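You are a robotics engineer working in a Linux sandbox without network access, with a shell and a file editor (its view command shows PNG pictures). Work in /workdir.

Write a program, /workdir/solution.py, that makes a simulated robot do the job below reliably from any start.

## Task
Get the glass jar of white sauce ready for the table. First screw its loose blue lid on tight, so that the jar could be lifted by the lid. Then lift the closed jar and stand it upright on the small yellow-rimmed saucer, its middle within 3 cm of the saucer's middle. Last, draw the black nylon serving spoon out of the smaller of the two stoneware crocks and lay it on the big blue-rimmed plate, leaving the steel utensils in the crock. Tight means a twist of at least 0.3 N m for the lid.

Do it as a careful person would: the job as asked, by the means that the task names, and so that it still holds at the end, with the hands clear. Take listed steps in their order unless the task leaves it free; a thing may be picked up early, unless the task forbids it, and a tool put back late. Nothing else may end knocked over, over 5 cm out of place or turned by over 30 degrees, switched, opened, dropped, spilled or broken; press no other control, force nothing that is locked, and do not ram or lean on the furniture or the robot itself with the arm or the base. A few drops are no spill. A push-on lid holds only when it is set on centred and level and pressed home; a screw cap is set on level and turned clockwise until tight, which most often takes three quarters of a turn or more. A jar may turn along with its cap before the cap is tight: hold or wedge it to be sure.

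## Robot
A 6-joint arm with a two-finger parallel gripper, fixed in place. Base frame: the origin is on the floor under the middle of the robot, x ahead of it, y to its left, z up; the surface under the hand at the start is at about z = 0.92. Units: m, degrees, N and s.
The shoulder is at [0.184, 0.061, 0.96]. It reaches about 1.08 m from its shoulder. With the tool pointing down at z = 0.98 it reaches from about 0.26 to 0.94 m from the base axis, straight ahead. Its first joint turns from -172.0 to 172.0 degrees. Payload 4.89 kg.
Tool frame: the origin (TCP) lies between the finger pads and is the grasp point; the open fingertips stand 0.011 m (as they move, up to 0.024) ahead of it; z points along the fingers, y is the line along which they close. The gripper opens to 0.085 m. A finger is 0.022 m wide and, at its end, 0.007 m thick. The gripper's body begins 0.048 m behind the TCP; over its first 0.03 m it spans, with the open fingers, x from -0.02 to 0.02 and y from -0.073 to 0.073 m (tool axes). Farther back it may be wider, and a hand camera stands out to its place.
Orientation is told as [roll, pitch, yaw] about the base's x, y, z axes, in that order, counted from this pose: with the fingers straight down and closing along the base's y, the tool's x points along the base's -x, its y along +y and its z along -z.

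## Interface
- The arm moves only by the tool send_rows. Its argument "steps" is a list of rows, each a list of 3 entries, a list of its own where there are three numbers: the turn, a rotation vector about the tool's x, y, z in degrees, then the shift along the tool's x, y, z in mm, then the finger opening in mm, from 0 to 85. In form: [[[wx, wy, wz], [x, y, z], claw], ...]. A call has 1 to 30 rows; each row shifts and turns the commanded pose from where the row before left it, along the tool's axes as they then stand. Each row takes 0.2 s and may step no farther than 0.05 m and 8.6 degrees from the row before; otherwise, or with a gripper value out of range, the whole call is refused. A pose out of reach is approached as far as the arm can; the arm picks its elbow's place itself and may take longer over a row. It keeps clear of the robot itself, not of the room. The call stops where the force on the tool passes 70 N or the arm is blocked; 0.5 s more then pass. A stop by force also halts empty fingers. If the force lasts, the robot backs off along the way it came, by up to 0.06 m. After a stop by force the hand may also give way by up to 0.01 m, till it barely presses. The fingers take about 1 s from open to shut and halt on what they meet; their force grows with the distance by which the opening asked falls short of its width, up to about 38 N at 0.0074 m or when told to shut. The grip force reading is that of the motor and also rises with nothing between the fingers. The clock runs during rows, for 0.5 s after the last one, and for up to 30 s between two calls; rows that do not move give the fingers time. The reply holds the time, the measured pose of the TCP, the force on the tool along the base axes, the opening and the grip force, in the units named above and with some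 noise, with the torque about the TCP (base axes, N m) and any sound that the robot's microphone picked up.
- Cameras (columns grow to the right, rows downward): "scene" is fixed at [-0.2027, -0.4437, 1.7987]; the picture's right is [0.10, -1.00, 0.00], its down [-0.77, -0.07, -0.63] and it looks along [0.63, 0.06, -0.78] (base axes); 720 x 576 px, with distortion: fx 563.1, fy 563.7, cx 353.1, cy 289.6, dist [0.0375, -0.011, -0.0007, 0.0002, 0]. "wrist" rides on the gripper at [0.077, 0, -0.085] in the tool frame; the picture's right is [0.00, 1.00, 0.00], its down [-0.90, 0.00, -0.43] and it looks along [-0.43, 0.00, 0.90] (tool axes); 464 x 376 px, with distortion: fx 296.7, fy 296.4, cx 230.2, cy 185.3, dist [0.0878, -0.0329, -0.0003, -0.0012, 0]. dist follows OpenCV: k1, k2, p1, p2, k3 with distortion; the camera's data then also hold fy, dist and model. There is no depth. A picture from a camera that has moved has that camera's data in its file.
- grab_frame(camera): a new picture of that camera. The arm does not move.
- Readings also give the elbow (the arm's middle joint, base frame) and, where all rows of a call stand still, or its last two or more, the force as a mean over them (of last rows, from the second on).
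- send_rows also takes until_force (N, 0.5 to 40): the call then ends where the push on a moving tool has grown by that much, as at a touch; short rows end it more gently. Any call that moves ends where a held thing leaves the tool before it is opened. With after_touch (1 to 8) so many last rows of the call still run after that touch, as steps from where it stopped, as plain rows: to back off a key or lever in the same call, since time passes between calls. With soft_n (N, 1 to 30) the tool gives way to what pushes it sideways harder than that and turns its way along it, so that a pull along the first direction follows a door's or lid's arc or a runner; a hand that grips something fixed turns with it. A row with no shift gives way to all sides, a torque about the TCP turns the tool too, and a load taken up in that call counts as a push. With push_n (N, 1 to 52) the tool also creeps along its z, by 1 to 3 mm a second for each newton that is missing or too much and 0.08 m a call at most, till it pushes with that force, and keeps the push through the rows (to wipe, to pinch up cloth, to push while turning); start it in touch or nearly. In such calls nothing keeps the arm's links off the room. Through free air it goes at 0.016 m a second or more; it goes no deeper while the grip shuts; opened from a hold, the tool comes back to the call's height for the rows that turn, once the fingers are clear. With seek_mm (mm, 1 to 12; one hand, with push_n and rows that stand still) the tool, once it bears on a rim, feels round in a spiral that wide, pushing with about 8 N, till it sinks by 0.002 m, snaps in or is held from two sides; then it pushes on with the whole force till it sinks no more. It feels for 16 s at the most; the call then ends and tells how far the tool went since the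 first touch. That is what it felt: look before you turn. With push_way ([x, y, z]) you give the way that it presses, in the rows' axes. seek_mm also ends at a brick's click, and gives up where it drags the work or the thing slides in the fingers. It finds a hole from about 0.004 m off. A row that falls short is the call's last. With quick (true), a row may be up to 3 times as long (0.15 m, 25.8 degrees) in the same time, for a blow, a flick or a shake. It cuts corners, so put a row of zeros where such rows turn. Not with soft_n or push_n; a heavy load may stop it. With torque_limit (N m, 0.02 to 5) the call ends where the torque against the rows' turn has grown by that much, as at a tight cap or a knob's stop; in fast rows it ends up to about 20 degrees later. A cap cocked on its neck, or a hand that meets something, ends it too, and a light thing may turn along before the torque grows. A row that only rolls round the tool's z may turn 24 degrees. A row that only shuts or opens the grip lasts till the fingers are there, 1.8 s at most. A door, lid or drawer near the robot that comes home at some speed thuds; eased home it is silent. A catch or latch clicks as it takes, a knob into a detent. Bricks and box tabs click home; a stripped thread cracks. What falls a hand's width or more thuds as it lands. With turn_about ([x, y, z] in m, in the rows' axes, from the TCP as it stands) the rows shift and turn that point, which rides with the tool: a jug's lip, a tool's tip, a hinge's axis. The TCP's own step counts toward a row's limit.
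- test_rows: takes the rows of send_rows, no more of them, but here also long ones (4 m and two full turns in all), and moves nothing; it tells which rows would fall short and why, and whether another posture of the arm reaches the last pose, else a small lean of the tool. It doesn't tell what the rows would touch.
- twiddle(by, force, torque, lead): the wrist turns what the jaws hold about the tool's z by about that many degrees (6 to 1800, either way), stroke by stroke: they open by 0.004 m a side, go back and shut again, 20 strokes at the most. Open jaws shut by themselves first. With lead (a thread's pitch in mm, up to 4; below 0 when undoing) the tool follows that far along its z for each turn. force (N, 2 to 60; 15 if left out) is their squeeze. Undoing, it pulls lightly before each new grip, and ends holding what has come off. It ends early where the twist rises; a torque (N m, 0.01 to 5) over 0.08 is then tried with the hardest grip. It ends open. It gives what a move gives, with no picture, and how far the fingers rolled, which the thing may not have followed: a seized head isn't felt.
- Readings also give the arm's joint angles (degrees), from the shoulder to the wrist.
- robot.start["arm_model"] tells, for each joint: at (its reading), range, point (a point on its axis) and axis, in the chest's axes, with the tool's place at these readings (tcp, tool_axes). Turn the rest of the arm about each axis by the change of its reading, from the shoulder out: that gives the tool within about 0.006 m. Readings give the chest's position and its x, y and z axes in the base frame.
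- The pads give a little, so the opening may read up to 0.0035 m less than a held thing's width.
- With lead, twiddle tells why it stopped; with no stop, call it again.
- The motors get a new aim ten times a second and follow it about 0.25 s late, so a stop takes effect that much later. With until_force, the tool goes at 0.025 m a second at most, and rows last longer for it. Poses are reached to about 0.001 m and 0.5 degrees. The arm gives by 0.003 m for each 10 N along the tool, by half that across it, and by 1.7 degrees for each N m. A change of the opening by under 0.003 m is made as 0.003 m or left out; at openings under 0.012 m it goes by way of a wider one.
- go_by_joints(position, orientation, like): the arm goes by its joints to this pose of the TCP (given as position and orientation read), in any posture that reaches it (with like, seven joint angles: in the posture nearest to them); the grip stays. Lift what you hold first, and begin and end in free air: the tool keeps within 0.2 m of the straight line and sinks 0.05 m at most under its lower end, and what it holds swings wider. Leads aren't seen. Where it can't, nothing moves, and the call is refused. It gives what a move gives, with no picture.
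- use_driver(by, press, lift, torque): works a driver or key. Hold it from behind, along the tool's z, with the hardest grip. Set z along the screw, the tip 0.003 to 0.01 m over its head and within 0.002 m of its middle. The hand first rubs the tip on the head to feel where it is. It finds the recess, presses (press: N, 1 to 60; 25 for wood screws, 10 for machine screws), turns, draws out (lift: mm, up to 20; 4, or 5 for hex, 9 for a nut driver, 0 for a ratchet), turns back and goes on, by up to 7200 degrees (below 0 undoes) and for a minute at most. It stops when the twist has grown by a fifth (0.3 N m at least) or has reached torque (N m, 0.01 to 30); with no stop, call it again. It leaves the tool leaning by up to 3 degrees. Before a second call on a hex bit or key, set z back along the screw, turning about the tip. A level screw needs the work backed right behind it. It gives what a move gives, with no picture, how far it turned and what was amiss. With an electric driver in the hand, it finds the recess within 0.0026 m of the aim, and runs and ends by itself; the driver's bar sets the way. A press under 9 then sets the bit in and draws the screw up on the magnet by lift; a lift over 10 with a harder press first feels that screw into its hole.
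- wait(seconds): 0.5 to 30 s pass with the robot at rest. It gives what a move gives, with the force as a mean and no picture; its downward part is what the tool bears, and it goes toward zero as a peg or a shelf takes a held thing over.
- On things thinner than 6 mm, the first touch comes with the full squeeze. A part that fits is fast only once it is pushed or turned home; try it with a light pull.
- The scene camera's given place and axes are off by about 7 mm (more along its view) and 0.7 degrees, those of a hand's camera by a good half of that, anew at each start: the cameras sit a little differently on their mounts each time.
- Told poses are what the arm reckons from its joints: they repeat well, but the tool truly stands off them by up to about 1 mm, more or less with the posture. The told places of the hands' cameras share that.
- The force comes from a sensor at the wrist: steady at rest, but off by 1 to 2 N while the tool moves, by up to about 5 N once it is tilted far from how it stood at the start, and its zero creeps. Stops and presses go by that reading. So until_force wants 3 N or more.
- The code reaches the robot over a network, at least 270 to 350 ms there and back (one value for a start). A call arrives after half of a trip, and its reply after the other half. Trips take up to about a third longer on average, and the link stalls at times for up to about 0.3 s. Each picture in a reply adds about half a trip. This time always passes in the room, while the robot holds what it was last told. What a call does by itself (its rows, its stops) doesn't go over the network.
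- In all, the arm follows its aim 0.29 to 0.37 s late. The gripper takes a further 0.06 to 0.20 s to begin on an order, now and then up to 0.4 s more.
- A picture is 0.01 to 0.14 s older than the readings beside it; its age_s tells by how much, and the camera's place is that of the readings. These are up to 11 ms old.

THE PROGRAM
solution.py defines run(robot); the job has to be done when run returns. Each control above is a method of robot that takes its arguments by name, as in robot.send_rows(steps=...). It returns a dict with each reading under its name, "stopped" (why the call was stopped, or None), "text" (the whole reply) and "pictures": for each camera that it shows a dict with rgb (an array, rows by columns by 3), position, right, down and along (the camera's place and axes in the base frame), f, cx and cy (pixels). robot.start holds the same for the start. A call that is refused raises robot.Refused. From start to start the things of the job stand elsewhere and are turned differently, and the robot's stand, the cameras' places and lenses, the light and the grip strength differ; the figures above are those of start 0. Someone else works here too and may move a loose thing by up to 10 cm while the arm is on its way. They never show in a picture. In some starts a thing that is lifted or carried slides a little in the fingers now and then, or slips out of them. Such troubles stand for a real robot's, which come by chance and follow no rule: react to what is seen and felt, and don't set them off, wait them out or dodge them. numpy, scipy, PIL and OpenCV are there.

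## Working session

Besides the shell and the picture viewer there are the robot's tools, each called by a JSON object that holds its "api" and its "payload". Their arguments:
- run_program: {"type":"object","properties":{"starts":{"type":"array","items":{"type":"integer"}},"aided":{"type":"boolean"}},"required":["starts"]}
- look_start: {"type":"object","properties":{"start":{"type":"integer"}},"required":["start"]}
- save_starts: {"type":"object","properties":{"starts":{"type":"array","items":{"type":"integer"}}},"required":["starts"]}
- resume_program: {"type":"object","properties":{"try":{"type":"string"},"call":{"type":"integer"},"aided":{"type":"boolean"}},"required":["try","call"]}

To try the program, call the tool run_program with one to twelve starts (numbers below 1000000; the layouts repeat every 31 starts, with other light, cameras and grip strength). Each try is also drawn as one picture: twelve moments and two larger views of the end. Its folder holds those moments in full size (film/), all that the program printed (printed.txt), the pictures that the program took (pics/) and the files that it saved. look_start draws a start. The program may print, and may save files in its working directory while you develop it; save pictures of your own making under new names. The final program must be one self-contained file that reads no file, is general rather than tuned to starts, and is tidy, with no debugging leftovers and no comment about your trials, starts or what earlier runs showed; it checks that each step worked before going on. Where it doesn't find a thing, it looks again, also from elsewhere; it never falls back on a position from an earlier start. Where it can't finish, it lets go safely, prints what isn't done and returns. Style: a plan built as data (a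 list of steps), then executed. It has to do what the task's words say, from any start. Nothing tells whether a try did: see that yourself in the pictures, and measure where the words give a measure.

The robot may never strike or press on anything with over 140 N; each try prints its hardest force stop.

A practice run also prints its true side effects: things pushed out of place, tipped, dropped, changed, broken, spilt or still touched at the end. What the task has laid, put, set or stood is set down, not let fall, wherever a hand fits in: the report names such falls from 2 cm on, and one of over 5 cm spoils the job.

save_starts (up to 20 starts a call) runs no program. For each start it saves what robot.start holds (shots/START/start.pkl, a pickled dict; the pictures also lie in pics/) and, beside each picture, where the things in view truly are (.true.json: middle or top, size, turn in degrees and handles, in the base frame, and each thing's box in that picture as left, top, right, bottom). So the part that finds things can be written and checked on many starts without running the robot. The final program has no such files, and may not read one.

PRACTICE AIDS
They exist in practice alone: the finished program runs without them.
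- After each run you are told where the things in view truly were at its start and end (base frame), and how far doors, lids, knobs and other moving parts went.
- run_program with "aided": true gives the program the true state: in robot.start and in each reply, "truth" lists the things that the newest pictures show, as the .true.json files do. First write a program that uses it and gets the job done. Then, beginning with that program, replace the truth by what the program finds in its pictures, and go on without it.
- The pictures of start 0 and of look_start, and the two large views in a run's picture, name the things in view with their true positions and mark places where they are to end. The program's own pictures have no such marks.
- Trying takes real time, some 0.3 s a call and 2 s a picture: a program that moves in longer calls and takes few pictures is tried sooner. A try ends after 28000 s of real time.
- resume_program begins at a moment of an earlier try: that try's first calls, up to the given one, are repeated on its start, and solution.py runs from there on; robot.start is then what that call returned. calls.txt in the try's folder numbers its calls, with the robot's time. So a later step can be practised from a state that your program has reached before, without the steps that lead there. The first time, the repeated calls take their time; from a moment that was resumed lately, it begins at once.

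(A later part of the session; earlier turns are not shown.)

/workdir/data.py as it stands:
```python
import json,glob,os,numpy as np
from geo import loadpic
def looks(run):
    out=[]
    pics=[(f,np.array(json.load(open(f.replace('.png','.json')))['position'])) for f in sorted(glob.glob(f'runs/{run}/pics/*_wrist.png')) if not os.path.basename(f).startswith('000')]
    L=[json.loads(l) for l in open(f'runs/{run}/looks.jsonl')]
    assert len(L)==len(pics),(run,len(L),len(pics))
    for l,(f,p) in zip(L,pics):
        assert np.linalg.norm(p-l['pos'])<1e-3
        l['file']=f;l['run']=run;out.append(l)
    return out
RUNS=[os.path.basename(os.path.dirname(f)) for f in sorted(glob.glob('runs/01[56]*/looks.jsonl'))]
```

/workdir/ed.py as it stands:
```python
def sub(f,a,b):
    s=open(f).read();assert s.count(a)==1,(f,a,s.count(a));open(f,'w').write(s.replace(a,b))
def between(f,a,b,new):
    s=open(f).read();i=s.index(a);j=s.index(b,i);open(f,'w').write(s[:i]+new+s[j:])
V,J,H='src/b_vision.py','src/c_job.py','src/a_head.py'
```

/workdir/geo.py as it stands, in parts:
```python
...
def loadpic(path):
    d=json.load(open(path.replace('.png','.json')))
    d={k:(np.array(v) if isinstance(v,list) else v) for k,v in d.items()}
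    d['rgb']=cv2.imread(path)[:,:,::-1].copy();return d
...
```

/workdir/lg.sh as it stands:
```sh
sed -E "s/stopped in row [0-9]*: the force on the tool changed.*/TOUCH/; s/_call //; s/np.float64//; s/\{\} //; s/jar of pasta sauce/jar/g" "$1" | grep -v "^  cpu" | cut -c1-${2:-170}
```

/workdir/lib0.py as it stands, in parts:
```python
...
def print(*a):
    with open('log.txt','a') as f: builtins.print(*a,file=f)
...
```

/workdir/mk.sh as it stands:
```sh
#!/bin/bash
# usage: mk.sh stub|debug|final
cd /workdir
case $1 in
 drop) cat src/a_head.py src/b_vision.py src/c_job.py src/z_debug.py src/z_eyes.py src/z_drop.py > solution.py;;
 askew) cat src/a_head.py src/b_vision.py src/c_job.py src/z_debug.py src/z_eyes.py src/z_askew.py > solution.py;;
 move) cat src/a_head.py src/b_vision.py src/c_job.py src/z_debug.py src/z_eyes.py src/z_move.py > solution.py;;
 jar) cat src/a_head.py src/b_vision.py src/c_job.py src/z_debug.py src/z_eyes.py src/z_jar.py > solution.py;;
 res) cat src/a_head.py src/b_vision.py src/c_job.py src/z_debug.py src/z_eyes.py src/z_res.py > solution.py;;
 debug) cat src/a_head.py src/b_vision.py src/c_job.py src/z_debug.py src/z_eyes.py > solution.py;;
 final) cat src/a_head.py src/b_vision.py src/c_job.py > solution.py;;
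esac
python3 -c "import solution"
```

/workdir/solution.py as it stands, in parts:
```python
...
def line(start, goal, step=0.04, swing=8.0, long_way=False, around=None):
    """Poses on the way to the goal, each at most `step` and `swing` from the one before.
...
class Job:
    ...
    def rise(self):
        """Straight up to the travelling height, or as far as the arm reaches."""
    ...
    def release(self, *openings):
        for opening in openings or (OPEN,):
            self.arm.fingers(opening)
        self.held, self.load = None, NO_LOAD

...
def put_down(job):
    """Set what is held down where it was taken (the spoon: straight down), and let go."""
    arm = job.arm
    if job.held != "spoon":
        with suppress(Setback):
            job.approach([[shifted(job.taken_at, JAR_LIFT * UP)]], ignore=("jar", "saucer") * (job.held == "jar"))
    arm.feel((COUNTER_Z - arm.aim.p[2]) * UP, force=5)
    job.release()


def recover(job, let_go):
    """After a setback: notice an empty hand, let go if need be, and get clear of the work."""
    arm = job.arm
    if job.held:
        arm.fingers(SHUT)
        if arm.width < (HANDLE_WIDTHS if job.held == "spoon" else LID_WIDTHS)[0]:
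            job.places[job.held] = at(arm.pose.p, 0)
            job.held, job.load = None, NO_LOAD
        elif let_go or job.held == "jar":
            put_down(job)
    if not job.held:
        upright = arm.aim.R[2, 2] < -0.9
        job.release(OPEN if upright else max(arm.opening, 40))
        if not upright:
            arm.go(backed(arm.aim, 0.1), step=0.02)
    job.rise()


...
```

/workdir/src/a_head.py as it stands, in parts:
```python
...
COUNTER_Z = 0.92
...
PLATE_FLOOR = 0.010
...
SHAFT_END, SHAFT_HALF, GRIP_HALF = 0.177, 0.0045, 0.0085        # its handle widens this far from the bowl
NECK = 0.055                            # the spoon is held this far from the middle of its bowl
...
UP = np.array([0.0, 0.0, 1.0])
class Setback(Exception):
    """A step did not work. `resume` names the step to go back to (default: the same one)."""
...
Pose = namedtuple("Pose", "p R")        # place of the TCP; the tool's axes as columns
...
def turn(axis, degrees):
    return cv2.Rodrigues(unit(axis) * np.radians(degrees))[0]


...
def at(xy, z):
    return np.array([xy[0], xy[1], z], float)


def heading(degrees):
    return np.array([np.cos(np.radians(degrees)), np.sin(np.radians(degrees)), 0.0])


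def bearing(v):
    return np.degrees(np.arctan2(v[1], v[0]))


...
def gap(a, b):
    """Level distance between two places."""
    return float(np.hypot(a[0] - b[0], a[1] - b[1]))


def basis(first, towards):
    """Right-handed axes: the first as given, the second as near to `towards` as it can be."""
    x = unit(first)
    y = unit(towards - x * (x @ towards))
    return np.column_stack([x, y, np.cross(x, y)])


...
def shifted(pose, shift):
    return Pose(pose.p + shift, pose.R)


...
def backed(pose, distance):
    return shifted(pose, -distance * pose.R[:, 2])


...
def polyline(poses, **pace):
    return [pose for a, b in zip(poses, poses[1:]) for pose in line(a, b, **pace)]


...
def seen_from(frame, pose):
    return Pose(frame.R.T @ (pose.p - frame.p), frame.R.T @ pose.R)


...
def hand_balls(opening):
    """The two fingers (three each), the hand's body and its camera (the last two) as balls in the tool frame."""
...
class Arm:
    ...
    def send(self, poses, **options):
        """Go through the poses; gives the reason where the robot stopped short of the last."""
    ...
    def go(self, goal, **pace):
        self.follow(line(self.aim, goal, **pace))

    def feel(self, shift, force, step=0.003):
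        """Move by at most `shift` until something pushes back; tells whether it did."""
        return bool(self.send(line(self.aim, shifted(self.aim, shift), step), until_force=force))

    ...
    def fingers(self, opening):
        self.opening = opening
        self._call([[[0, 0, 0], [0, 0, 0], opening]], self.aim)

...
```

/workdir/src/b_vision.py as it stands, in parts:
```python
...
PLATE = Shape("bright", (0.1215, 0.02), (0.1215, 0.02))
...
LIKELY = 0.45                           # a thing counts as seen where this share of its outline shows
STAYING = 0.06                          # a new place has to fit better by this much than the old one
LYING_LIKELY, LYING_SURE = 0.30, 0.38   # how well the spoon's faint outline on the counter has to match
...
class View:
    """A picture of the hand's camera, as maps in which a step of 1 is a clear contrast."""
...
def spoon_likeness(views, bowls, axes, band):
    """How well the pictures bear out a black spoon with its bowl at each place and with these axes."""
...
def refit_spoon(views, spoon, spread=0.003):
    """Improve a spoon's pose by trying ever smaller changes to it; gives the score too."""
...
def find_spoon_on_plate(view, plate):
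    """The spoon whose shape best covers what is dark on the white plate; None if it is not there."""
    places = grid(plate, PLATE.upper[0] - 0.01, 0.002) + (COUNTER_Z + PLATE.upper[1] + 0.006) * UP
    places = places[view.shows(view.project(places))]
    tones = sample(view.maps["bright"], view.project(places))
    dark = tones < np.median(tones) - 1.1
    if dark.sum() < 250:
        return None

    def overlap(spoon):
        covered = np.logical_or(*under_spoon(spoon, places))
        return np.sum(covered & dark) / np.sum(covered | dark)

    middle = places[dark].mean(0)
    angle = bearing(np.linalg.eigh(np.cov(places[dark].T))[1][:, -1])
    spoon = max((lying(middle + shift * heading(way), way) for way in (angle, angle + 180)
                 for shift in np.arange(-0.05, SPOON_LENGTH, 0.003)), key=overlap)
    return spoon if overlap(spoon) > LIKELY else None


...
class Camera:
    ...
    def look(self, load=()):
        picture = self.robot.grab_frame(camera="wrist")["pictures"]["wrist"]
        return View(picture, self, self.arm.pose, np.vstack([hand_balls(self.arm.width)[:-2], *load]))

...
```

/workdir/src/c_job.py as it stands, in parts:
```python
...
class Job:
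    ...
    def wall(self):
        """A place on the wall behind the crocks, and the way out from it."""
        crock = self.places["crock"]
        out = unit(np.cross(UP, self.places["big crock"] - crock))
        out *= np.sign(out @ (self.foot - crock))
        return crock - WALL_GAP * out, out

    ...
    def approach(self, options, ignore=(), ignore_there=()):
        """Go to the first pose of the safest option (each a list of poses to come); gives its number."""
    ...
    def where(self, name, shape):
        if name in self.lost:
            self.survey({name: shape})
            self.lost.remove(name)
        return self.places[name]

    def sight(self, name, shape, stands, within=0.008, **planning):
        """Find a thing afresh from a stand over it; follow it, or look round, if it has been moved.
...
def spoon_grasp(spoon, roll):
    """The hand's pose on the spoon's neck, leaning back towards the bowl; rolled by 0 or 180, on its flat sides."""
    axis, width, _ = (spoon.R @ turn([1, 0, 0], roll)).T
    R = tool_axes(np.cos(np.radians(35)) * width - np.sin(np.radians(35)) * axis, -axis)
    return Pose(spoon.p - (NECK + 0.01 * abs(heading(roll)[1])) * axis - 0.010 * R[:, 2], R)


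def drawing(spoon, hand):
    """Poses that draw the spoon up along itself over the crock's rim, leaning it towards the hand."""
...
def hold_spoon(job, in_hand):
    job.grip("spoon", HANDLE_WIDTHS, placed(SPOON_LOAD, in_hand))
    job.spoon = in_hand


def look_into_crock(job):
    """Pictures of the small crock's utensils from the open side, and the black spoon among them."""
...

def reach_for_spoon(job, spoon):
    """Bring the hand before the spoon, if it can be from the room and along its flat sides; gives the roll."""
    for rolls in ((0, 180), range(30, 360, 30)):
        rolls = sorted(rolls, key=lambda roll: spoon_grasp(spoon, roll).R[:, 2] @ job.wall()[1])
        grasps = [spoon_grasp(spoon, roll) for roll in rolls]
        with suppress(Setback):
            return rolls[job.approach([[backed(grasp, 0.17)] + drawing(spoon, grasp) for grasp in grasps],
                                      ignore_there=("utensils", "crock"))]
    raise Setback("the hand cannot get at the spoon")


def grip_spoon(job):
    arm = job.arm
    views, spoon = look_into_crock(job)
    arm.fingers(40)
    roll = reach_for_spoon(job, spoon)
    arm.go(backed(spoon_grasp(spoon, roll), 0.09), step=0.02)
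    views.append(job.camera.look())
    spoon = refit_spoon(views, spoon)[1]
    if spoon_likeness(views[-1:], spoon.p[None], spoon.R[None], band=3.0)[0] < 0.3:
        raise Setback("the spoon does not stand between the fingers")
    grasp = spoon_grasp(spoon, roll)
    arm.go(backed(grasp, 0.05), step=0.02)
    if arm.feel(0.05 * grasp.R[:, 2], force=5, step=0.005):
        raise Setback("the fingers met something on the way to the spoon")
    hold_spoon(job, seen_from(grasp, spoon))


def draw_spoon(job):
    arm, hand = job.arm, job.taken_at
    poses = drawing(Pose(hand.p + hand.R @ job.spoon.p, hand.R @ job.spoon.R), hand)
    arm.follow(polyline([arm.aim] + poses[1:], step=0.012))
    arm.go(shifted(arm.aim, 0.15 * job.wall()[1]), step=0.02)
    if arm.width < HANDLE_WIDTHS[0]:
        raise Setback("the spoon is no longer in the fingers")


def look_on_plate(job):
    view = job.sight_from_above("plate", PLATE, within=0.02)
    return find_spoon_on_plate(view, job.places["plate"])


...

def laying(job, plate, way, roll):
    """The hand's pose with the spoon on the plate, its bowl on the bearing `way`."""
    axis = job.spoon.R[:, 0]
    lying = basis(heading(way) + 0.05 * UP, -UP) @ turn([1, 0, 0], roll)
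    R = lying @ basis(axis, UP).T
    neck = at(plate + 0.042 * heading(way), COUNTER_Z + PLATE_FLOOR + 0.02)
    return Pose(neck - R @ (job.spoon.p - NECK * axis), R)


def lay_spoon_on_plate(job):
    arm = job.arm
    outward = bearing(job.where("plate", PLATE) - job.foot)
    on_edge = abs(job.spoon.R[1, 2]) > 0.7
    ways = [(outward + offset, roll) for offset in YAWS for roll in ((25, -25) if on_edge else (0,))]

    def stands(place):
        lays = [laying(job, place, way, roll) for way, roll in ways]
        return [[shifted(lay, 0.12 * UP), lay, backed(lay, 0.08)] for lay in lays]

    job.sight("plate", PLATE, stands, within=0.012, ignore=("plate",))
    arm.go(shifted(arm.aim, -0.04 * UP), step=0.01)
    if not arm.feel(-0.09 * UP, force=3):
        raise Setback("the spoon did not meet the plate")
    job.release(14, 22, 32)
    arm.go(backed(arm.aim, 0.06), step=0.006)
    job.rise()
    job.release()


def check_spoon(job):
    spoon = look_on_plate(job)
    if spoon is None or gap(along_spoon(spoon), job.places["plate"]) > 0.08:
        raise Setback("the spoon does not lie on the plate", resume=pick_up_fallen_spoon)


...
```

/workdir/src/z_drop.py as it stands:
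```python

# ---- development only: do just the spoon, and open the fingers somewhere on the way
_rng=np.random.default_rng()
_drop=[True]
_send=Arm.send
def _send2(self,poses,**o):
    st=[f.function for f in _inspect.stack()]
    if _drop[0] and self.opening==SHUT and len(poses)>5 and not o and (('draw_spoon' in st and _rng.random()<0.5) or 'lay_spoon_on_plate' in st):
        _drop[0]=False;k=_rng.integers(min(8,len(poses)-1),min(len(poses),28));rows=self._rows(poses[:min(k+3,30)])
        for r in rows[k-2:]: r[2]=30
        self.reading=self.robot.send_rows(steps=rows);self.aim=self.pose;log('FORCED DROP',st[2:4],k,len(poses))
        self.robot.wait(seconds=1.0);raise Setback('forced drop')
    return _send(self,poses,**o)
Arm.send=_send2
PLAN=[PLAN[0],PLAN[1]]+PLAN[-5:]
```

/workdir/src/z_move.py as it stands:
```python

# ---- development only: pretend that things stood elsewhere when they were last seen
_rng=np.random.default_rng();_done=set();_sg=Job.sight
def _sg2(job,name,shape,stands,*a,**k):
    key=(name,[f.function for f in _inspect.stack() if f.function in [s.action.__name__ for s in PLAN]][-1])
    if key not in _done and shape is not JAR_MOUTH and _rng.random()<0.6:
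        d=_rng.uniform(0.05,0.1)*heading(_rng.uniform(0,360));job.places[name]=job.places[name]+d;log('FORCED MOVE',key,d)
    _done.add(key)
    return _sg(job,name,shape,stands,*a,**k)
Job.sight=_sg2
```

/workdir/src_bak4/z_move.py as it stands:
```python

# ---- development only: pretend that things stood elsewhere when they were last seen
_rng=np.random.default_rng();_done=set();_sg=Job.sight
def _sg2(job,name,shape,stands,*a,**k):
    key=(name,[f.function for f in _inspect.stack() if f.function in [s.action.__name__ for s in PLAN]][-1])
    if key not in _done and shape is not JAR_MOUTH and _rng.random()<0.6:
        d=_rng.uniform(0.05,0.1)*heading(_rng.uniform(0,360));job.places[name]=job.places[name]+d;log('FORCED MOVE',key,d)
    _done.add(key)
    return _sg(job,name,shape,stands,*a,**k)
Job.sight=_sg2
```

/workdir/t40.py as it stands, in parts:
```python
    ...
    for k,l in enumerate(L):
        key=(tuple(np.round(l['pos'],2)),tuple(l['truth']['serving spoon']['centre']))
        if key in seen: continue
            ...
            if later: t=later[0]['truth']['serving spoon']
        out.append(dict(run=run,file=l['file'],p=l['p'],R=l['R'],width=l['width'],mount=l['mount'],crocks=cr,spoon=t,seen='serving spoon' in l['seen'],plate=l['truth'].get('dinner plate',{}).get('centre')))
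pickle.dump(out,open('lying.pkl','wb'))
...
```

View /tmp/m.png

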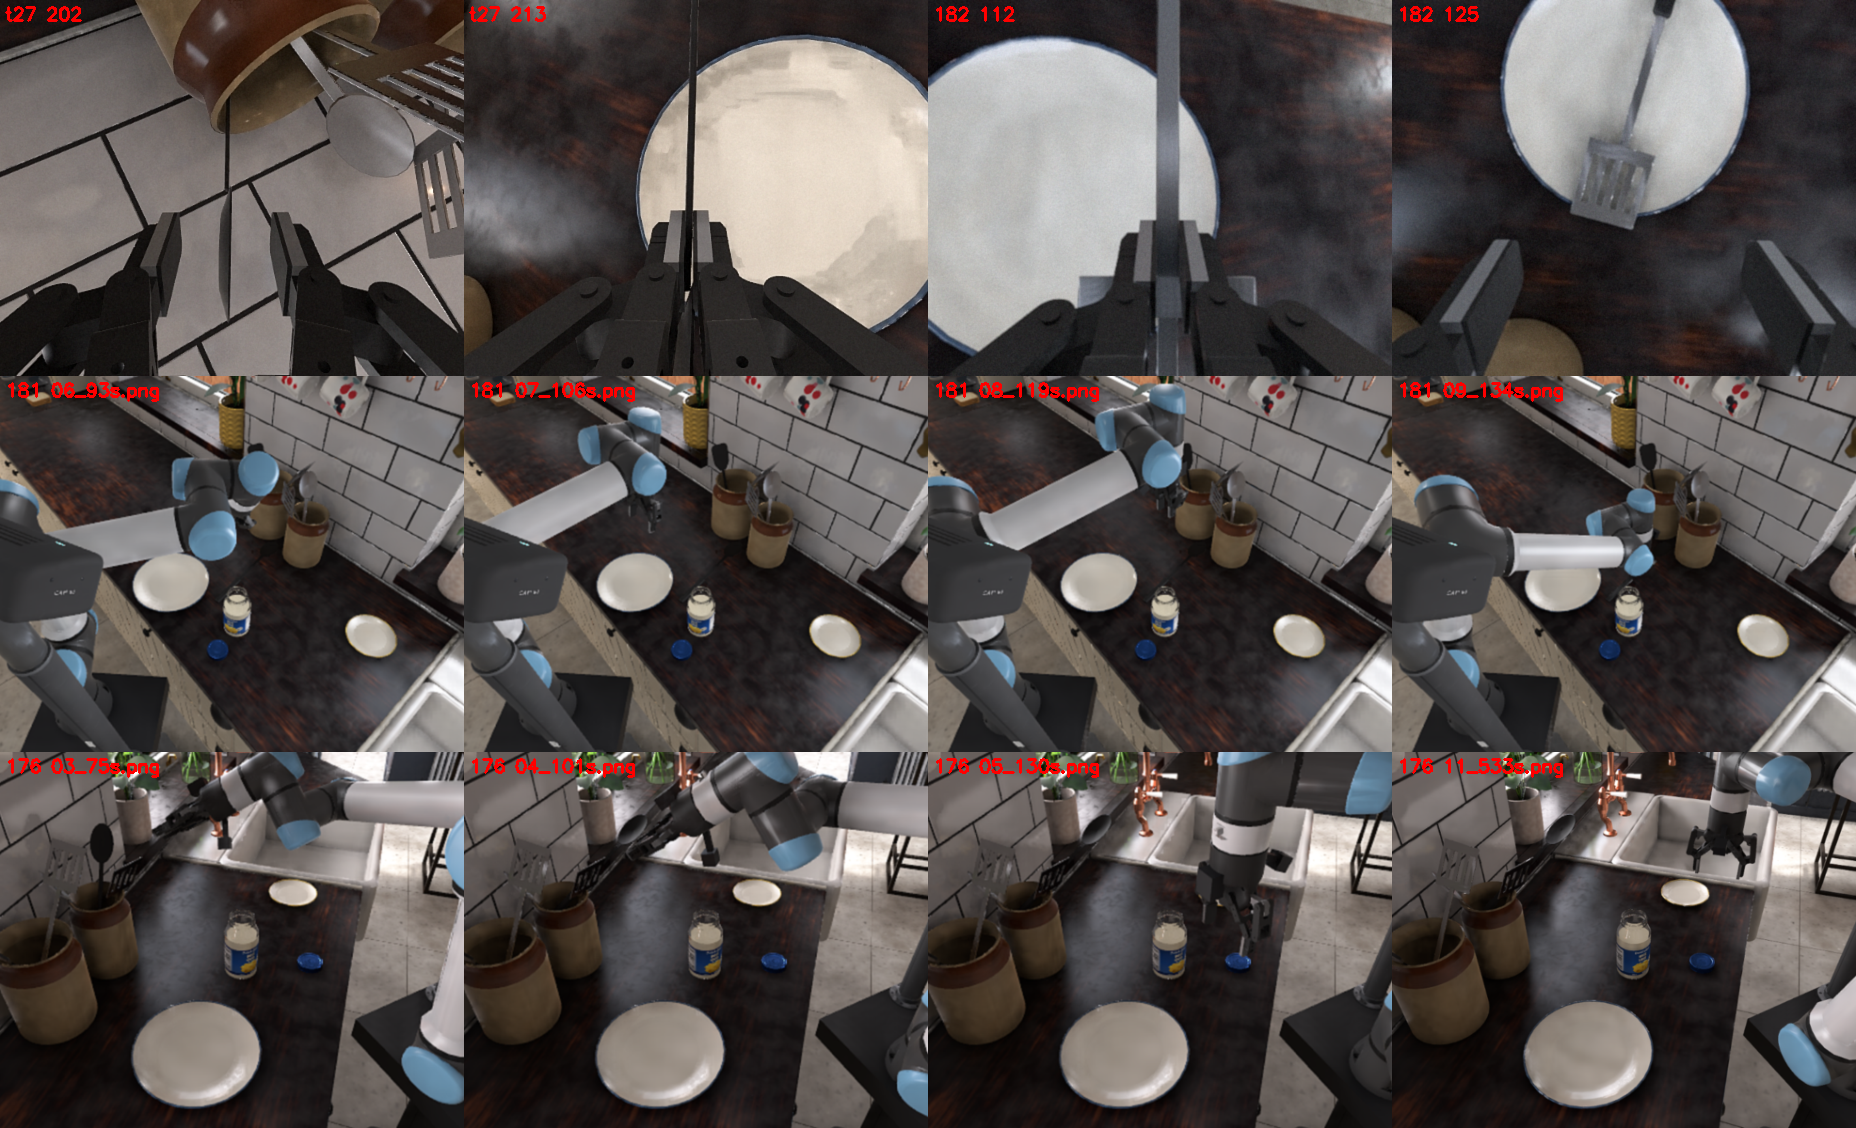

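```bash
cd /workdir && ./lg.sh runs/043_start180/log.txt 135 | tail -32 | grep -v "moved copper\|moved poppy\|test_rows\|  look "; cat > t44.py <<'EOF'
import sys,glob,types,re,numpy as np
import importlib.util
src=open('src/a_head.py').read()+open('src/b_vision.py').read().replace("return spoon if overlap(spoon) > LIKELY else None","return overlap(spoon),dark.sum()")
S=types.ModuleType('S');exec(src,S.__dict__)
from data import looks
from geo import loadpic
o=[]
for d in sorted(glob.glob('runs/0[234]*/looks.jsonl')):
    run=d.split('/')[1]
    try: L=[l for l in looks(run) if 'check_spoon' in l['stack'] or 'look_on_plate' in l['stack']]
    except AssertionError: continue
    for l in L[-1:]:
        t=l['truth'];pl=S.at(t['dinner plate']['centre'],0)
        v=S.View(loadpic(l['file']),types.SimpleNamespace(mount=np.array(l['mount'])),S.Pose(np.array(l['p']),np.array(l['R'])),S.hand_balls(l['width'])[:-2])
        r=S.find_spoon_on_plate(v,pl)
        if r: o.append((round(float(r[0]),2),int(r[1]),run,round(S.gap(t['serving spoon']['centre'],pl),2)))
o.sort();print(len(o),o[:14],np.percentile([x[0] for x in o],[10,50,90]))
EOF
python3 t44.py
```

```text
    5 t 215.7 p [0.2678, -0.4362, 1.226] F [0.1, -0.2, 0.4] Tz 0.03 w 0.0851 0.1 j7 -4.4
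    approach option 0 of 36 cpu 0.0
      lying 0.53 [ 0.279 -0.486] 152 err 3 1 [0.282, -0.488, 0.924]
    1 t 220.3 p [0.2675, -0.4372, 1.2261] F [0.2, -0.1, 0.5] Tz 0.02 w 0.0356 0.0 j7 -4.4
    23 t 227.5 p [0.3433, -0.5205, 0.9948] F [-0.4, -1.0, 0.8] Tz 0.03 w 0.0356 0.2 j7 133.3
    approach option 7 of 40 cpu 1.0
    {'until_force': 4} 19 t 232.4 p [0.3433, -0.5206, 0.9433] F [0.3, -0.6, 1.4] Tz 0.03 w 0.0356 0.1 j7 133.3 TOUCH
    1 t 233.5 p [0.3431, -0.5205, 0.9463] F [-0.4, -0.8, 0.5] Tz -0.01 w 0.0356 0.1 j7 133.3
    1 t 235.1 p [0.3432, -0.5205, 0.9461] F [-0.3, -1.4, 0.1] Tz 0.01 w 0.0182 22.9 j7 133.0
    4 t 236.8 p [0.3439, -0.5203, 1.0062] F [-0.1, -0.9, -0.4] Tz -0.01 w 0.0182 22.6 j7 133.0
STEP lay the spoon on the plate
    18 t 243.8 p [0.5616, -0.327, 1.0825] F [-0.1, -1.2, -0.7] Tz -0.01 w 0.0182 22.7 j7 150.4
    approach option 15 of 18 cpu 1.0
     moved serving spoon [0.282, -0.488, 0.924] [0.494, -0.308, 1.064] 164.0 3
      locate PLATE 0.69 [ 0.4684 -0.2995] err [4.4 0.5]
    5 t 246.4 p [0.5626, -0.327, 1.0418] F [-0.6, -0.4, -0.6] Tz 0.02 w 0.0182 22.4 j7 150.6
    {'until_force': 3} 30 t 252.4 p [0.5627, -0.3269, 0.9707] F [-0.3, -0.5, 0.8] Tz 0.02 w 0.0182 22.9 j7 150.6 TOUCH
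    1 t 253.6 p [0.5627, -0.3269, 0.9707] F [-0.4, -0.5, 0.5] Tz 0.01 w 0.0182 22.7 j7 150.6
    1 t 254.9 p [0.5627, -0.3269, 0.9707] F [-0.6, -0.7, 0.3] Tz 0.02 w 0.0224 0.1 j7 150.6
    1 t 256.2 p [0.5627, -0.3269, 0.9707] F [0.2, -0.4, 0.5] Tz 0.01 w 0.0323 0.0 j7 150.6
    10 t 259.2 p [0.5658, -0.3285, 1.0309] F [0.3, -0.8, -0.4] Tz -0.04 w 0.0323 0.1 j7 150.7
    7 t 261.5 p [0.5665, -0.3282, 1.1304] F [-0.1, -1.1, 0.1] Tz -0.04 w 0.0323 0.1 j7 150.8
    1 t 263.4 p [0.5665, -0.3282, 1.1302] F [-0.4, -0.7, 0.1] Tz -0.04 w 0.0851 0.1 j7 150.8
STEP check the spoon on the plate
    7 t 266.1 p [0.41, -0.2839, 1.1639] F [-0.8, -0.6, 1.0] Tz 0.05 w 0.0851 0.0 j7 136.0
    approach option 0 of 54 cpu 0.0
     moved serving spoon [0.494, -0.308, 1.064] [0.497, -0.309, 0.947] 165.0 1
      locate PLATE 0.71 [ 0.461  -0.2988] err [-3.   1.2]
      onplate True [ 0.499 -0.309] 164 err 2 -0 [0.497, -0.309, 0.947]
72 [(0.56, 940, '043_start182', 0.45), (0.75, 1460, '032_start99', 0.04), (0.8, 1296, '027_start31', 0.05), (0.81, 1215, '037_start141', 0.02), (0.83, 1129, '027_start64', 0.03), (0.83, 1344, '027_start70', 0.04), (0.84, 1101, '034_start127', 0.02), (0.85, 1213, '021_start1', 0.03), (0.85, 1320, '027_start71', 0.04), (0.85, 1321, '027_start65', 0.03), (0.86, 1316, '027_start68', 0.04), (0.87, 1074, '033_start103', 0.03), (0.87, 1140, '022_start41', 0.03), (0.87, 1154, '034_start125', 0.03)] [0.85 0.9  0.91]
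```

```bash
cd /workdir && cat > /tmp/e10.py <<'EOF'
from ed import *
sub(V, "STAYING = 0.06 ", "SPOON_SHAPED = 0.65                     # how well a dark thing on the plate has to match the spoon\nSTAYING = 0.06 ")
sub(V, "return spoon if overlap(spoon) > LIKELY else None", "return spoon if overlap(spoon) > SPOON_SHAPED else None")
s=open(J).read()
a=s.index('def reach_for_spoon');b=s.index('def draw_spoon')
s=s[:a]+'''def reach_for_spoon(job, spoon):
    """Bring the hand before the spoon, if it can be from the room and along its flat sides; gives the roll.

    A spoon that has fallen back may lean next to another utensil: the hand then keeps to the way it came before.
    """
    def nearest(rolls, way):
        return sorted(rolls, key=lambda roll: -spoon_grasp(spoon, roll).R[:, 2] @ way)

    if job.spoon is None:
        choices = [nearest(rolls, -job.wall()[1]) for rolls in ((0, 180), range(30, 360, 30))]
    else:
        choices = [[roll] for roll in nearest(range(0, 360, 15), job.taken_at.R[:, 2])[:5]]
    for rolls in choices:
        grasps = [spoon_grasp(spoon, roll) for roll in rolls]
        with suppress(Setback):
            return rolls[job.approach([[backed(grasp, 0.17)] + drawing(spoon, grasp) for grasp in grasps],
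                                      ignore_there=("utensils", "crock"))]
    raise Setback("the hand cannot get at the spoon")


def close_in(arm, *poses):
    if arm.send(polyline([arm.aim, *poses], step=0.005, swing=3), until_force=5):
        raise Setback("the fingers met something on the way to the spoon")


def grip_spoon(job):
    arm = job.arm
    views, spoon = look_into_crock(job)
    arm.fingers(40)
    roll = reach_for_spoon(job, spoon)
    close_in(arm, backed(spoon_grasp(spoon, roll), 0.09))
    views.append(job.camera.look())
    spoon = refit_spoon(views, spoon)[1]
    if spoon_likeness(views[-1:], spoon.p[None], spoon.R[None], band=3.0)[0] < 0.3:
        raise Setback("the spoon does not stand between the fingers")
    grasp = spoon_grasp(spoon, roll)
    close_in(arm, backed(grasp, 0.05), grasp)
    hold_spoon(job, seen_from(grasp, spoon))


'''+s[b:]
a=s.index('def laying(');b=s.index('    if not arm.feel(-0.09 * UP, force=3):')
s=s[:a]+'''def laying(job, plate, R):
    """The hand's pose, with these axes, that has the spoon's neck just past the plate's middle."""
    axis = job.spoon.R[:, 0]
    neck = at(plate + 0.042 * R @ axis, COUNTER_Z + PLATE_FLOOR + 0.02)
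    return Pose(neck - R @ (job.spoon.p - NECK * axis), R)


def lay_spoon_on_plate(job):
    """A spoon that is held by its flat sides is laid aslant, so that it settles as the fingers open."""
    arm = job.arm
    outward = bearing(job.where("plate", PLATE) - job.foot)
    axes = [basis(heading(outward + offset) + 0.05 * UP, -UP) @ turn([1, 0, 0], roll) @ basis(job.spoon.R[:, 0], UP).T
            for offset in YAWS for roll in ((25, -25) if arm.width < 1.5 * SHAFT_HALF else (0,))]

    def stands(place):
        """From over the plate, wherever along its handle the spoon is held."""
        lays = [laying(job, place, R) for R in axes]
        return [[Pose(at(place + min(1, 0.06 / gap(lay.p, place)) * (lay.p - place), lay.p[2] + 0.12), lay.R),
                 shifted(lay, 0.08 * UP), lay, backed(lay, 0.08)] for lay in lays]

    job.sight("plate", PLATE, stands, within=0.012, ignore=("plate",))
    arm.go(shifted(laying(job, job.places["plate"], arm.aim.R), 0.08 * UP), step=0.01)
'''+s[b:]
open(J,'w').write(s)
s=open('src/z_drop.py').read()
s=s.replace("('draw_spoon' in st and _rng.random()<0.5) or","('draw_spoon' in st and len(poses)>12 and _rng.random()<0.6) or")
s=s.replace("PLAN=[PLAN[0],PLAN[1]]+PLAN[-5:]","""def _nojar(job):
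    pass
PLAN=[PLAN[0],PLAN[1]]+PLAN[-5:]""")
open('src/z_drop.py','w').write(s)
EOF
PYTHONPATH=. python3 /tmp/e10.py && ./mk.sh drop && awk 'length>120' src/a_head.py src/b_vision.py src/c_job.py; ./lg.sh runs/043_start182/log.txt 400 | grep -m1 "leant"; ./lg.sh runs/043_start178/log.txt 135 | sed -n '/FORCED/,$p' | head -6
```

```text
    {'until_force': 5} 11 t 119.8 p [0.6416, -0.568, 1.1507] F [1.3, 0.5, -3.0] Tz -0.32 w 0.04 0.2 j7 34.6 the forearm leant on something, up to 35 N hardest press of base, trunk or arm so far: 35 N
FORCED DROP ['approach', '_ap2'] 25 34
SETBACK Setback('forced drop')
    1 t 114.3 p [0.5744, -0.3383, 1.1499] F [-0.5, -2.3, 0.4] Tz -0.15 w 0.0 17.7 j7 6.5
    1 t 116.1 p [0.5744, -0.3383, 1.1499] F [-0.6, -2.2, 0.7] Tz -0.14 w 0.04 0.0 j7 6.5
    5 t 118.0 p [0.6112, -0.3364, 1.2194] F [-1.1, -1.6, 0.9] Tz -0.1 w 0.04 0.1 j7 8.3 out of reach, approached as far as the arm can:
STEP have the spoon in the hand
```

```bash
cd /workdir && ls runs/043_start182/film | tr '\n' ' '; grep -l "leant" runs/*/log.txt; python3 - <<'EOF'
import cv2,glob,numpy as np
fs=sorted(glob.glob('runs/043_start182/film/*.png'))
cv2.imwrite('/tmp/m.png',np.hstack([cv2.imread(f) for f in fs if 108<int(f.split('_')[-1][:-5])<130]))
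EOF
```

```text
00_0s.png 01_14s.png 02_26s.png 03_42s.png 04_56s.png 05_69s.png 06_84s.png 07_96s.png 08_112s.png 09_128s.png 10_149s.png 11_165s.png runs/023_start32/log.txt
runs/043_start182/log.txt
```

View /tmp/m.png

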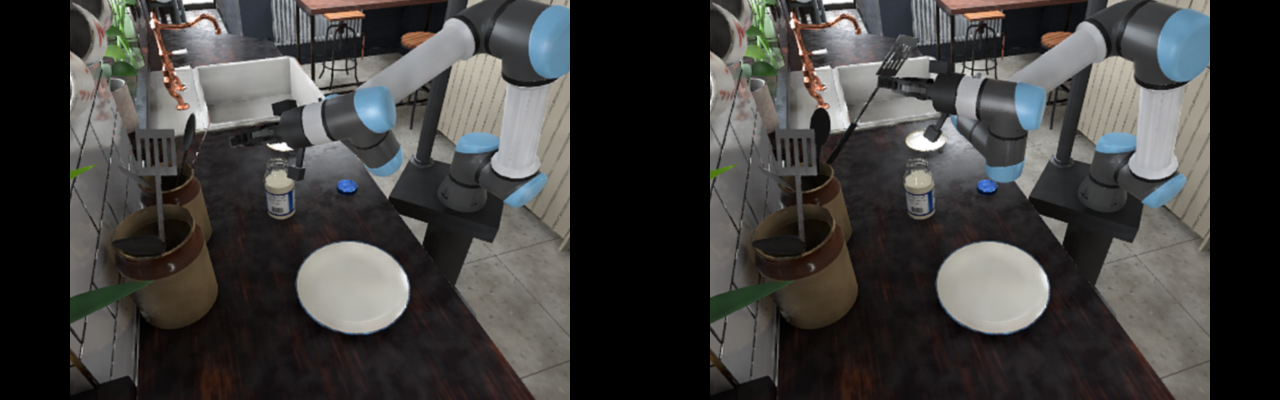

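{"api": "run_program", "payload": {"starts": [206,210,213,215,186,190,194,199], "aided": true}}

```text
start 206: the program ran to its end; ended at 203 s after 118 calls; force stops 0; side effects: none; picture: runs/044_start206/film.png
truly, at the start (base frame, m): jar of pasta sauce middle [0.21, -0.48, 0.999], turned -37.0 degrees; saucer middle [0.327, -0.773, 0.929], turned -67.0 degrees; serving spoon middle [0.649, -0.732, 1.077], turned -130.0 degrees; dinner plate middle [0.474, -0.293, 0.932], turned 134.0 degrees
truly, at the end (base frame, m): jar of pasta sauce middle [0.21, -0.48, 0.999], turned -37.0 degrees; saucer middle [0.327, -0.773, 0.929], turned -67.0 degrees; serving spoon middle [0.453, -0.276, 0.948], turned -36.0 degrees; dinner plate middle [0.474, -0.293, 0.932], turned 134.0 degrees; slotted turner middle [0.636, -0.681, 1.073], turned 115.0 degrees; spatula middle [0.82, -0.555, 1.069], turned 29.0 degrees; slotted turner middle [0.778, -0.616, 1.092], turned -150.0 degrees; serving spoon middle [0.682, -0.689, 1.064], turned 0.0 degrees; big stoneware crock middle [0.805, -0.585, 1.023], turned 135.0 degrees; small stoneware crock middle [0.659, -0.701, 1.016], turned 135.0 degrees
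truly, parts that move: sink-side top drawer slides from 0 (shut) to 420 (open) mm: 0 at the start, 0 to 0 on the way, 0 at the end
lay the spoon on the plate: forced drop
Done: the closed jar stands on the saucer and the black spoon lies on the plate.

start 210: the program ran to its end; ended at 211 s after 124 calls; force stops 0; side effects: none; picture: runs/044_start210/film.png
truly, at the start (base frame, m): jar of pasta sauce middle [0.477, -0.432, 0.999], turned 163.0 degrees; saucer middle [0.249, -0.547, 0.929], turned -43.0 degrees; serving spoon middle [0.685, -0.626, 1.077], turned -130.0 degrees; dinner plate middle [0.585, -0.196, 0.932], turned -98.0 degrees; lid middle [0.279, -0.358, 0.927], turned 135.0 degrees
truly, at the end (base frame, m): jar of pasta sauce middle [0.477, -0.432, 0.999], turned 163.0 degrees; saucer middle [0.249, -0.547, 0.929], turned -43.0 degrees; serving spoon middle [0.572, -0.175, 0.948], turned -60.0 degrees; dinner plate middle [0.585, -0.196, 0.932], turned -98.0 degrees; lid middle [0.279, -0.358, 0.927], turned 135.0 degrees; spatula middle [0.855, -0.449, 1.069], turned 29.0 degrees
truly, parts that move: sink-side top drawer slides from 0 (shut) to 420 (open) mm: 0 at the start, 0 to 0 on the way, 0 at the end
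draw the spoon out of the crock: forced drop
lay the spoon on the plate: the held thing slipped out of the fingers
Done: the closed jar stands on the saucer and the black spoon lies on the plate.

start 213: the program ran to its end; ended at 435 s after 253 calls; force stops 0; side effects: nylon spoon was dropped, not set down; serving spoon was let fall 10 cm into its place; picture: runs/044_start213/film.png
truly, at the start (base frame, m): jar of pasta sauce middle [0.502, -0.426, 0.999], turned -13.0 degrees; saucer middle [0.197, -0.588, 0.929], turned 175.0 degrees; serving spoon middle [0.685, -0.626, 1.077], turned -130.0 degrees; dinner plate middle [0.651, -0.155, 0.932], turned 135.0 degrees; lid middle [0.333, -0.303, 0.927], turned 135.0 degrees
truly, at the end (base frame, m): jar of pasta sauce middle [0.502, -0.426, 0.999], turned -13.0 degrees; saucer middle [0.197, -0.588, 0.929], turned 175.0 degrees; serving spoon middle [0.612, -0.614, 1.136], turned -172.0 degrees; dinner plate middle [0.651, -0.155, 0.932], turned 135.0 degrees; poppy mug middle [0.719, -0.626, 1.473], turned -135.0 degrees; slotted turner middle [0.672, -0.575, 1.073], turned 115.0 degrees; serving spoon middle [0.718, -0.584, 1.064], turned -1.0 degrees; small stoneware crock middle [0.695, -0.596, 1.016], turned 134.0 degrees; poppy mug middle [0.824, -0.52, 1.473], turned -133.0 degrees
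draw the spoon out of the crock: forced drop
take hold of the black spoon: the spoon is no longer in the crock
have the spoon in the hand: could not find the spoon
take hold of the black spoon: the spoon is no longer in the crock
have the spoon in the hand: could not find the spoon
take hold of the black spoon: the spoon is no longer in the crock
have the spoon in the hand: could not find the spoon
take hold of the black spoon: the spoon is no longer in the crock
Not done: have the spoon in the hand; lay the spoon on the plate; check the spoon on the plate.

start 215: the program ran to its end; ended at 173 s after 107 calls; force stops 0; side effects: none; picture: runs/044_start215/film.png
truly, at the start (base frame, m): jar of pasta sauce middle [0.293, -0.453, 0.999], turned -74.0 degrees; saucer middle [0.437, -0.734, 0.929], turned 65.0 degrees; serving spoon middle [0.685, -0.696, 1.077], turned -130.0 degrees; dinner plate middle [0.559, -0.353, 0.932], turned -120.0 degrees; lid middle [0.205, -0.502, 0.927], turned 135.0 degrees
truly, at the end (base frame, m): jar of pasta sauce middle [0.293, -0.453, 0.999], turned -74.0 degrees; saucer middle [0.437, -0.734, 0.929], turned 65.0 degrees; serving spoon middle [0.543, -0.341, 0.948], turned -35.0 degrees; dinner plate middle [0.562, -0.353, 0.932], turned -119.0 degrees; slotted turner middle [0.671, -0.646, 1.073], turned 116.0 degrees; slotted turner middle [0.813, -0.58, 1.092], turned -151.0 degrees; spatula middle [0.855, -0.519, 1.069], turned 29.0 degrees; serving spoon middle [0.717, -0.653, 1.064], turned 1.0 degrees; big stoneware crock middle [0.84, -0.55, 1.023], turned 135.0 degrees; small stoneware crock middle [0.694, -0.666, 1.016], turned 135.0 degrees; poppy mug middle [0.824, -0.591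, 1.473], turned -133.0 degrees; poppy mug middle [0.719, -0.697, 1.473], turned -135.0 degrees
lay the spoon on the plate: forced drop
getting clear: the arm did not get where it was sent (it fell short)
Done: the closed jar stands on the saucer and the black spoon lies on the plate.

start 186: the program ran to its end; ended at 206 s after 122 calls; force stops 0; side effects: none; picture: runs/044_start186/film.png
truly, at the start (base frame, m): jar of pasta sauce middle [0.452, -0.564, 0.999], turned 55.0 degrees; saucer middle [0.288, -0.747, 0.929], turned -70.0 degrees; serving spoon middle [0.614, -0.696, 1.077], turned -130.0 degrees; dinner plate middle [0.471, -0.221, 0.932], turned -176.0 degrees; lid middle [0.185, -0.452, 0.927], turned 135.0 degrees
truly, at the end (base frame, m): jar of pasta sauce middle [0.452, -0.564, 0.999], turned 55.0 degrees; saucer middle [0.288, -0.747, 0.929], turned -70.0 degrees; serving spoon middle [0.442, -0.206, 0.948], turned -29.0 degrees; dinner plate middle [0.471, -0.221, 0.932], turned -176.0 degrees; lid middle [0.185, -0.452, 0.927], turned 135.0 degrees
truly, parts that move: sink-side top drawer slides from 0 (shut) to 420 (open) mm: 0 at the start, 0 to 0 on the way, 0 at the end
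draw the spoon out of the crock: forced drop
lay the spoon on the plate: the held thing slipped out of the fingers
Done: the closed jar stands on the saucer and the black spoon lies on the plate.

start 190: the program ran to its end; ended at 180 s after 118 calls; force stops 0; side effects: steel turner was pushed out of place; picture: runs/044_start190/film.png
truly, at the start (base frame, m): jar of pasta sauce middle [0.371, -0.627, 0.999], turned -21.0 degrees; saucer middle [0.258, -0.781, 0.929], turned -124.0 degrees; serving spoon middle [0.685, -0.696, 1.077], turned -130.0 degrees; dinner plate middle [0.506, -0.397, 0.932], turned 62.0 degrees; lid middle [0.155, -0.552, 0.927], turned 135.0 degrees
truly, at the end (base frame, m): jar of pasta sauce middle [0.371, -0.627, 0.999], turned -21.0 degrees; saucer middle [0.258, -0.781, 0.929], turned -124.0 degrees; serving spoon middle [0.48, -0.365, 0.947], turned -57.0 degrees; dinner plate middle [0.506, -0.397, 0.932], turned 62.0 degrees; slotted turner middle [0.666, -0.649, 1.078], turned 112.0 degrees; serving spoon middle [0.718, -0.657, 1.063], turned -3.0 degrees; slotted turner middle [0.81, -0.574, 1.09], turned -153.0 degrees; small stoneware crock middle [0.695, -0.667, 1.016], turned 134.0 degrees; spatula middle [0.855, -0.52, 1.069], turned 29.0 degrees; big stoneware crock middle [0.84, -0.55, 1.023], turned 135.0 degrees; poppy mug middle [0.719, -0.697, 1.473], turned -135.0 degrees; poppy mug middle [0.824, -0.591, 1.473], turned -133.0 degrees
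draw the spoon out of the crock: forced drop
Done: the closed jar stands on the saucer and the black spoon lies on the plate.

start 194: the program ran to its end; ended at 181 s after 125 calls; force stops 0; side effects: none; picture: runs/044_start194/film.png
truly, at the start (base frame, m): jar of pasta sauce middle [0.317, -0.489, 0.999], turned 5.0 degrees; saucer middle [0.048, -0.564, 0.929], turned -95.0 degrees; serving spoon middle [0.614, -0.626, 1.077], turned -130.0 degrees; dinner plate middle [0.576, -0.16, 0.932], turned 135.0 degrees; slotted turner middle [0.6, -0.576, 1.073], turned 117.0 degrees; lid middle [0.257, -0.308, 0.927], turned 135.0 degrees; slotted turner middle [0.743, -0.512, 1.092], turned -149.0 degrees; spatula middle [0.784, -0.449, 1.07], turned 29.0 degrees; serving spoon middle [0.647, -0.585, 1.064], turned -1.0 degrees; small stoneware crock middle [0.624, -0.595, 1.016], turned 135.0 degrees; big stoneware crock middle [0.769, -0.479, 1.023], turned 135.0 degrees
truly, at the end (base frame, m): jar of pasta sauce middle [0.317, -0.489, 0.999], turned 5.0 degrees; saucer middle [0.048, -0.564, 0.929], turned -95.0 degrees; serving spoon middle [0.548, -0.137, 0.948], turned -20.0 degrees; dinner plate middle [0.576, -0.16, 0.932], turned 135.0 degrees; spatula middle [0.785, -0.449, 1.069], turned 29.0 degrees; slotted turner middle [0.74, -0.506, 1.09], turned -152.0 degrees; big stoneware crock middle [0.769, -0.479, 1.023], turned 135.0 degrees; slotted turner middle [0.599, -0.575, 1.074], turned 115.0 degrees; serving spoon middle [0.647, -0.585, 1.063], turned -2.0 degrees; small stoneware crock middle [0.624, -0.595, 1.016], turned 135.0 degrees
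draw the spoon out of the crock: forced drop
Done: the closed jar stands on the saucer and the black spoon lies on the plate.

start 199: the program ran to its end; ended at 176 s after 125 calls; force stops 0; side effects: none; picture: runs/044_start199/film.png
truly, at the start (base frame, m): jar of pasta sauce middle [0.462, -0.537, 0.999], turned 6.0 degrees; saucer middle [0.313, -0.619, 0.929], turned -43.0 degrees; serving spoon middle [0.685, -0.626, 1.077], turned -130.0 degrees; dinner plate middle [0.631, -0.255, 0.932], turned 44.0 degrees; lid middle [0.265, -0.371, 0.927], turned 135.0 degrees
truly, at the end (base frame, m): jar of pasta sauce middle [0.462, -0.537, 0.999], turned 6.0 degrees; saucer middle [0.313, -0.619, 0.929], turned -43.0 degrees; serving spoon middle [0.63, -0.226, 0.948], turned -83.0 degrees; dinner plate middle [0.631, -0.255, 0.932], turned 44.0 degrees; slotted turner middle [0.812, -0.508, 1.091], turned -152.0 degrees; spatula middle [0.855, -0.449, 1.069], turned 29.0 degrees; slotted turner middle [0.672, -0.576, 1.073], turned 115.0 degrees; serving spoon middle [0.718, -0.584, 1.064], turned -1.0 degrees; big stoneware crock middle [0.84, -0.479, 1.023], turned 135.0 degrees; small stoneware crock middle [0.695, -0.596, 1.016], turned 134.0 degrees; poppy mug middle [0.824, -0.52, 1.473], turned -133.0 degrees; poppy mug middle [0.719, -0.626, 1.473], turned -135.0 degrees; lid middle [0.265, -0.371, 0.927], turned 135.0 degrees
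truly, parts that move: sink-side top drawer slides from 0 (shut) to 420 (open) mm: 0 at the start, 0 to 0 on the way, 0 at the end
lay the spoon on the plate: forced drop
Done: the closed jar stands on the saucer and the black spoon lies on the plate.
```

```bash
cd /workdir && cat > /tmp/e11.py <<'EOF'
from ed import *
sub(J, '''    arm.feel((COUNTER_Z - arm.aim.p[2]) * UP, force=5)
    job.release()
''', '''    with suppress(Setback):
        arm.feel((COUNTER_Z - arm.aim.p[2]) * UP, force=5)
    job.release()
''')
sub(J, "            arm.go(backed(arm.aim, 0.1), step=0.02)\n    job.rise()", "            arm.send(line(arm.aim, backed(arm.aim, 0.1), step=0.02))\n    job.rise()")
EOF
PYTHONPATH=. python3 /tmp/e11.py && ./mk.sh final && cp solution.py final_v2.py && awk 'length>120' solution.py; diff final_v1.py final_v2.py | grep -c '^[<>]'; python3 - <<'EOF'
import ast,re
s=open('/workdir/solution.py').read();t=ast.parse(s)
names=[n.name for n in ast.walk(t) if isinstance(n,(ast.FunctionDef,ast.ClassDef))]+[x.id for n in t.body if isinstance(n,ast.Assign) for tt in n.targets for x in ast.walk(tt) if isinstance(x,ast.Name)]+[a.asname or a.name for n in t.body if isinstance(n,(ast.Import,ast.ImportFrom)) for a in n.names]
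print('unused:',[n for n in names if len(re.findall(r'\b%s\b'%n,s))<2])
EOF
```

```text
102
unused: []
```

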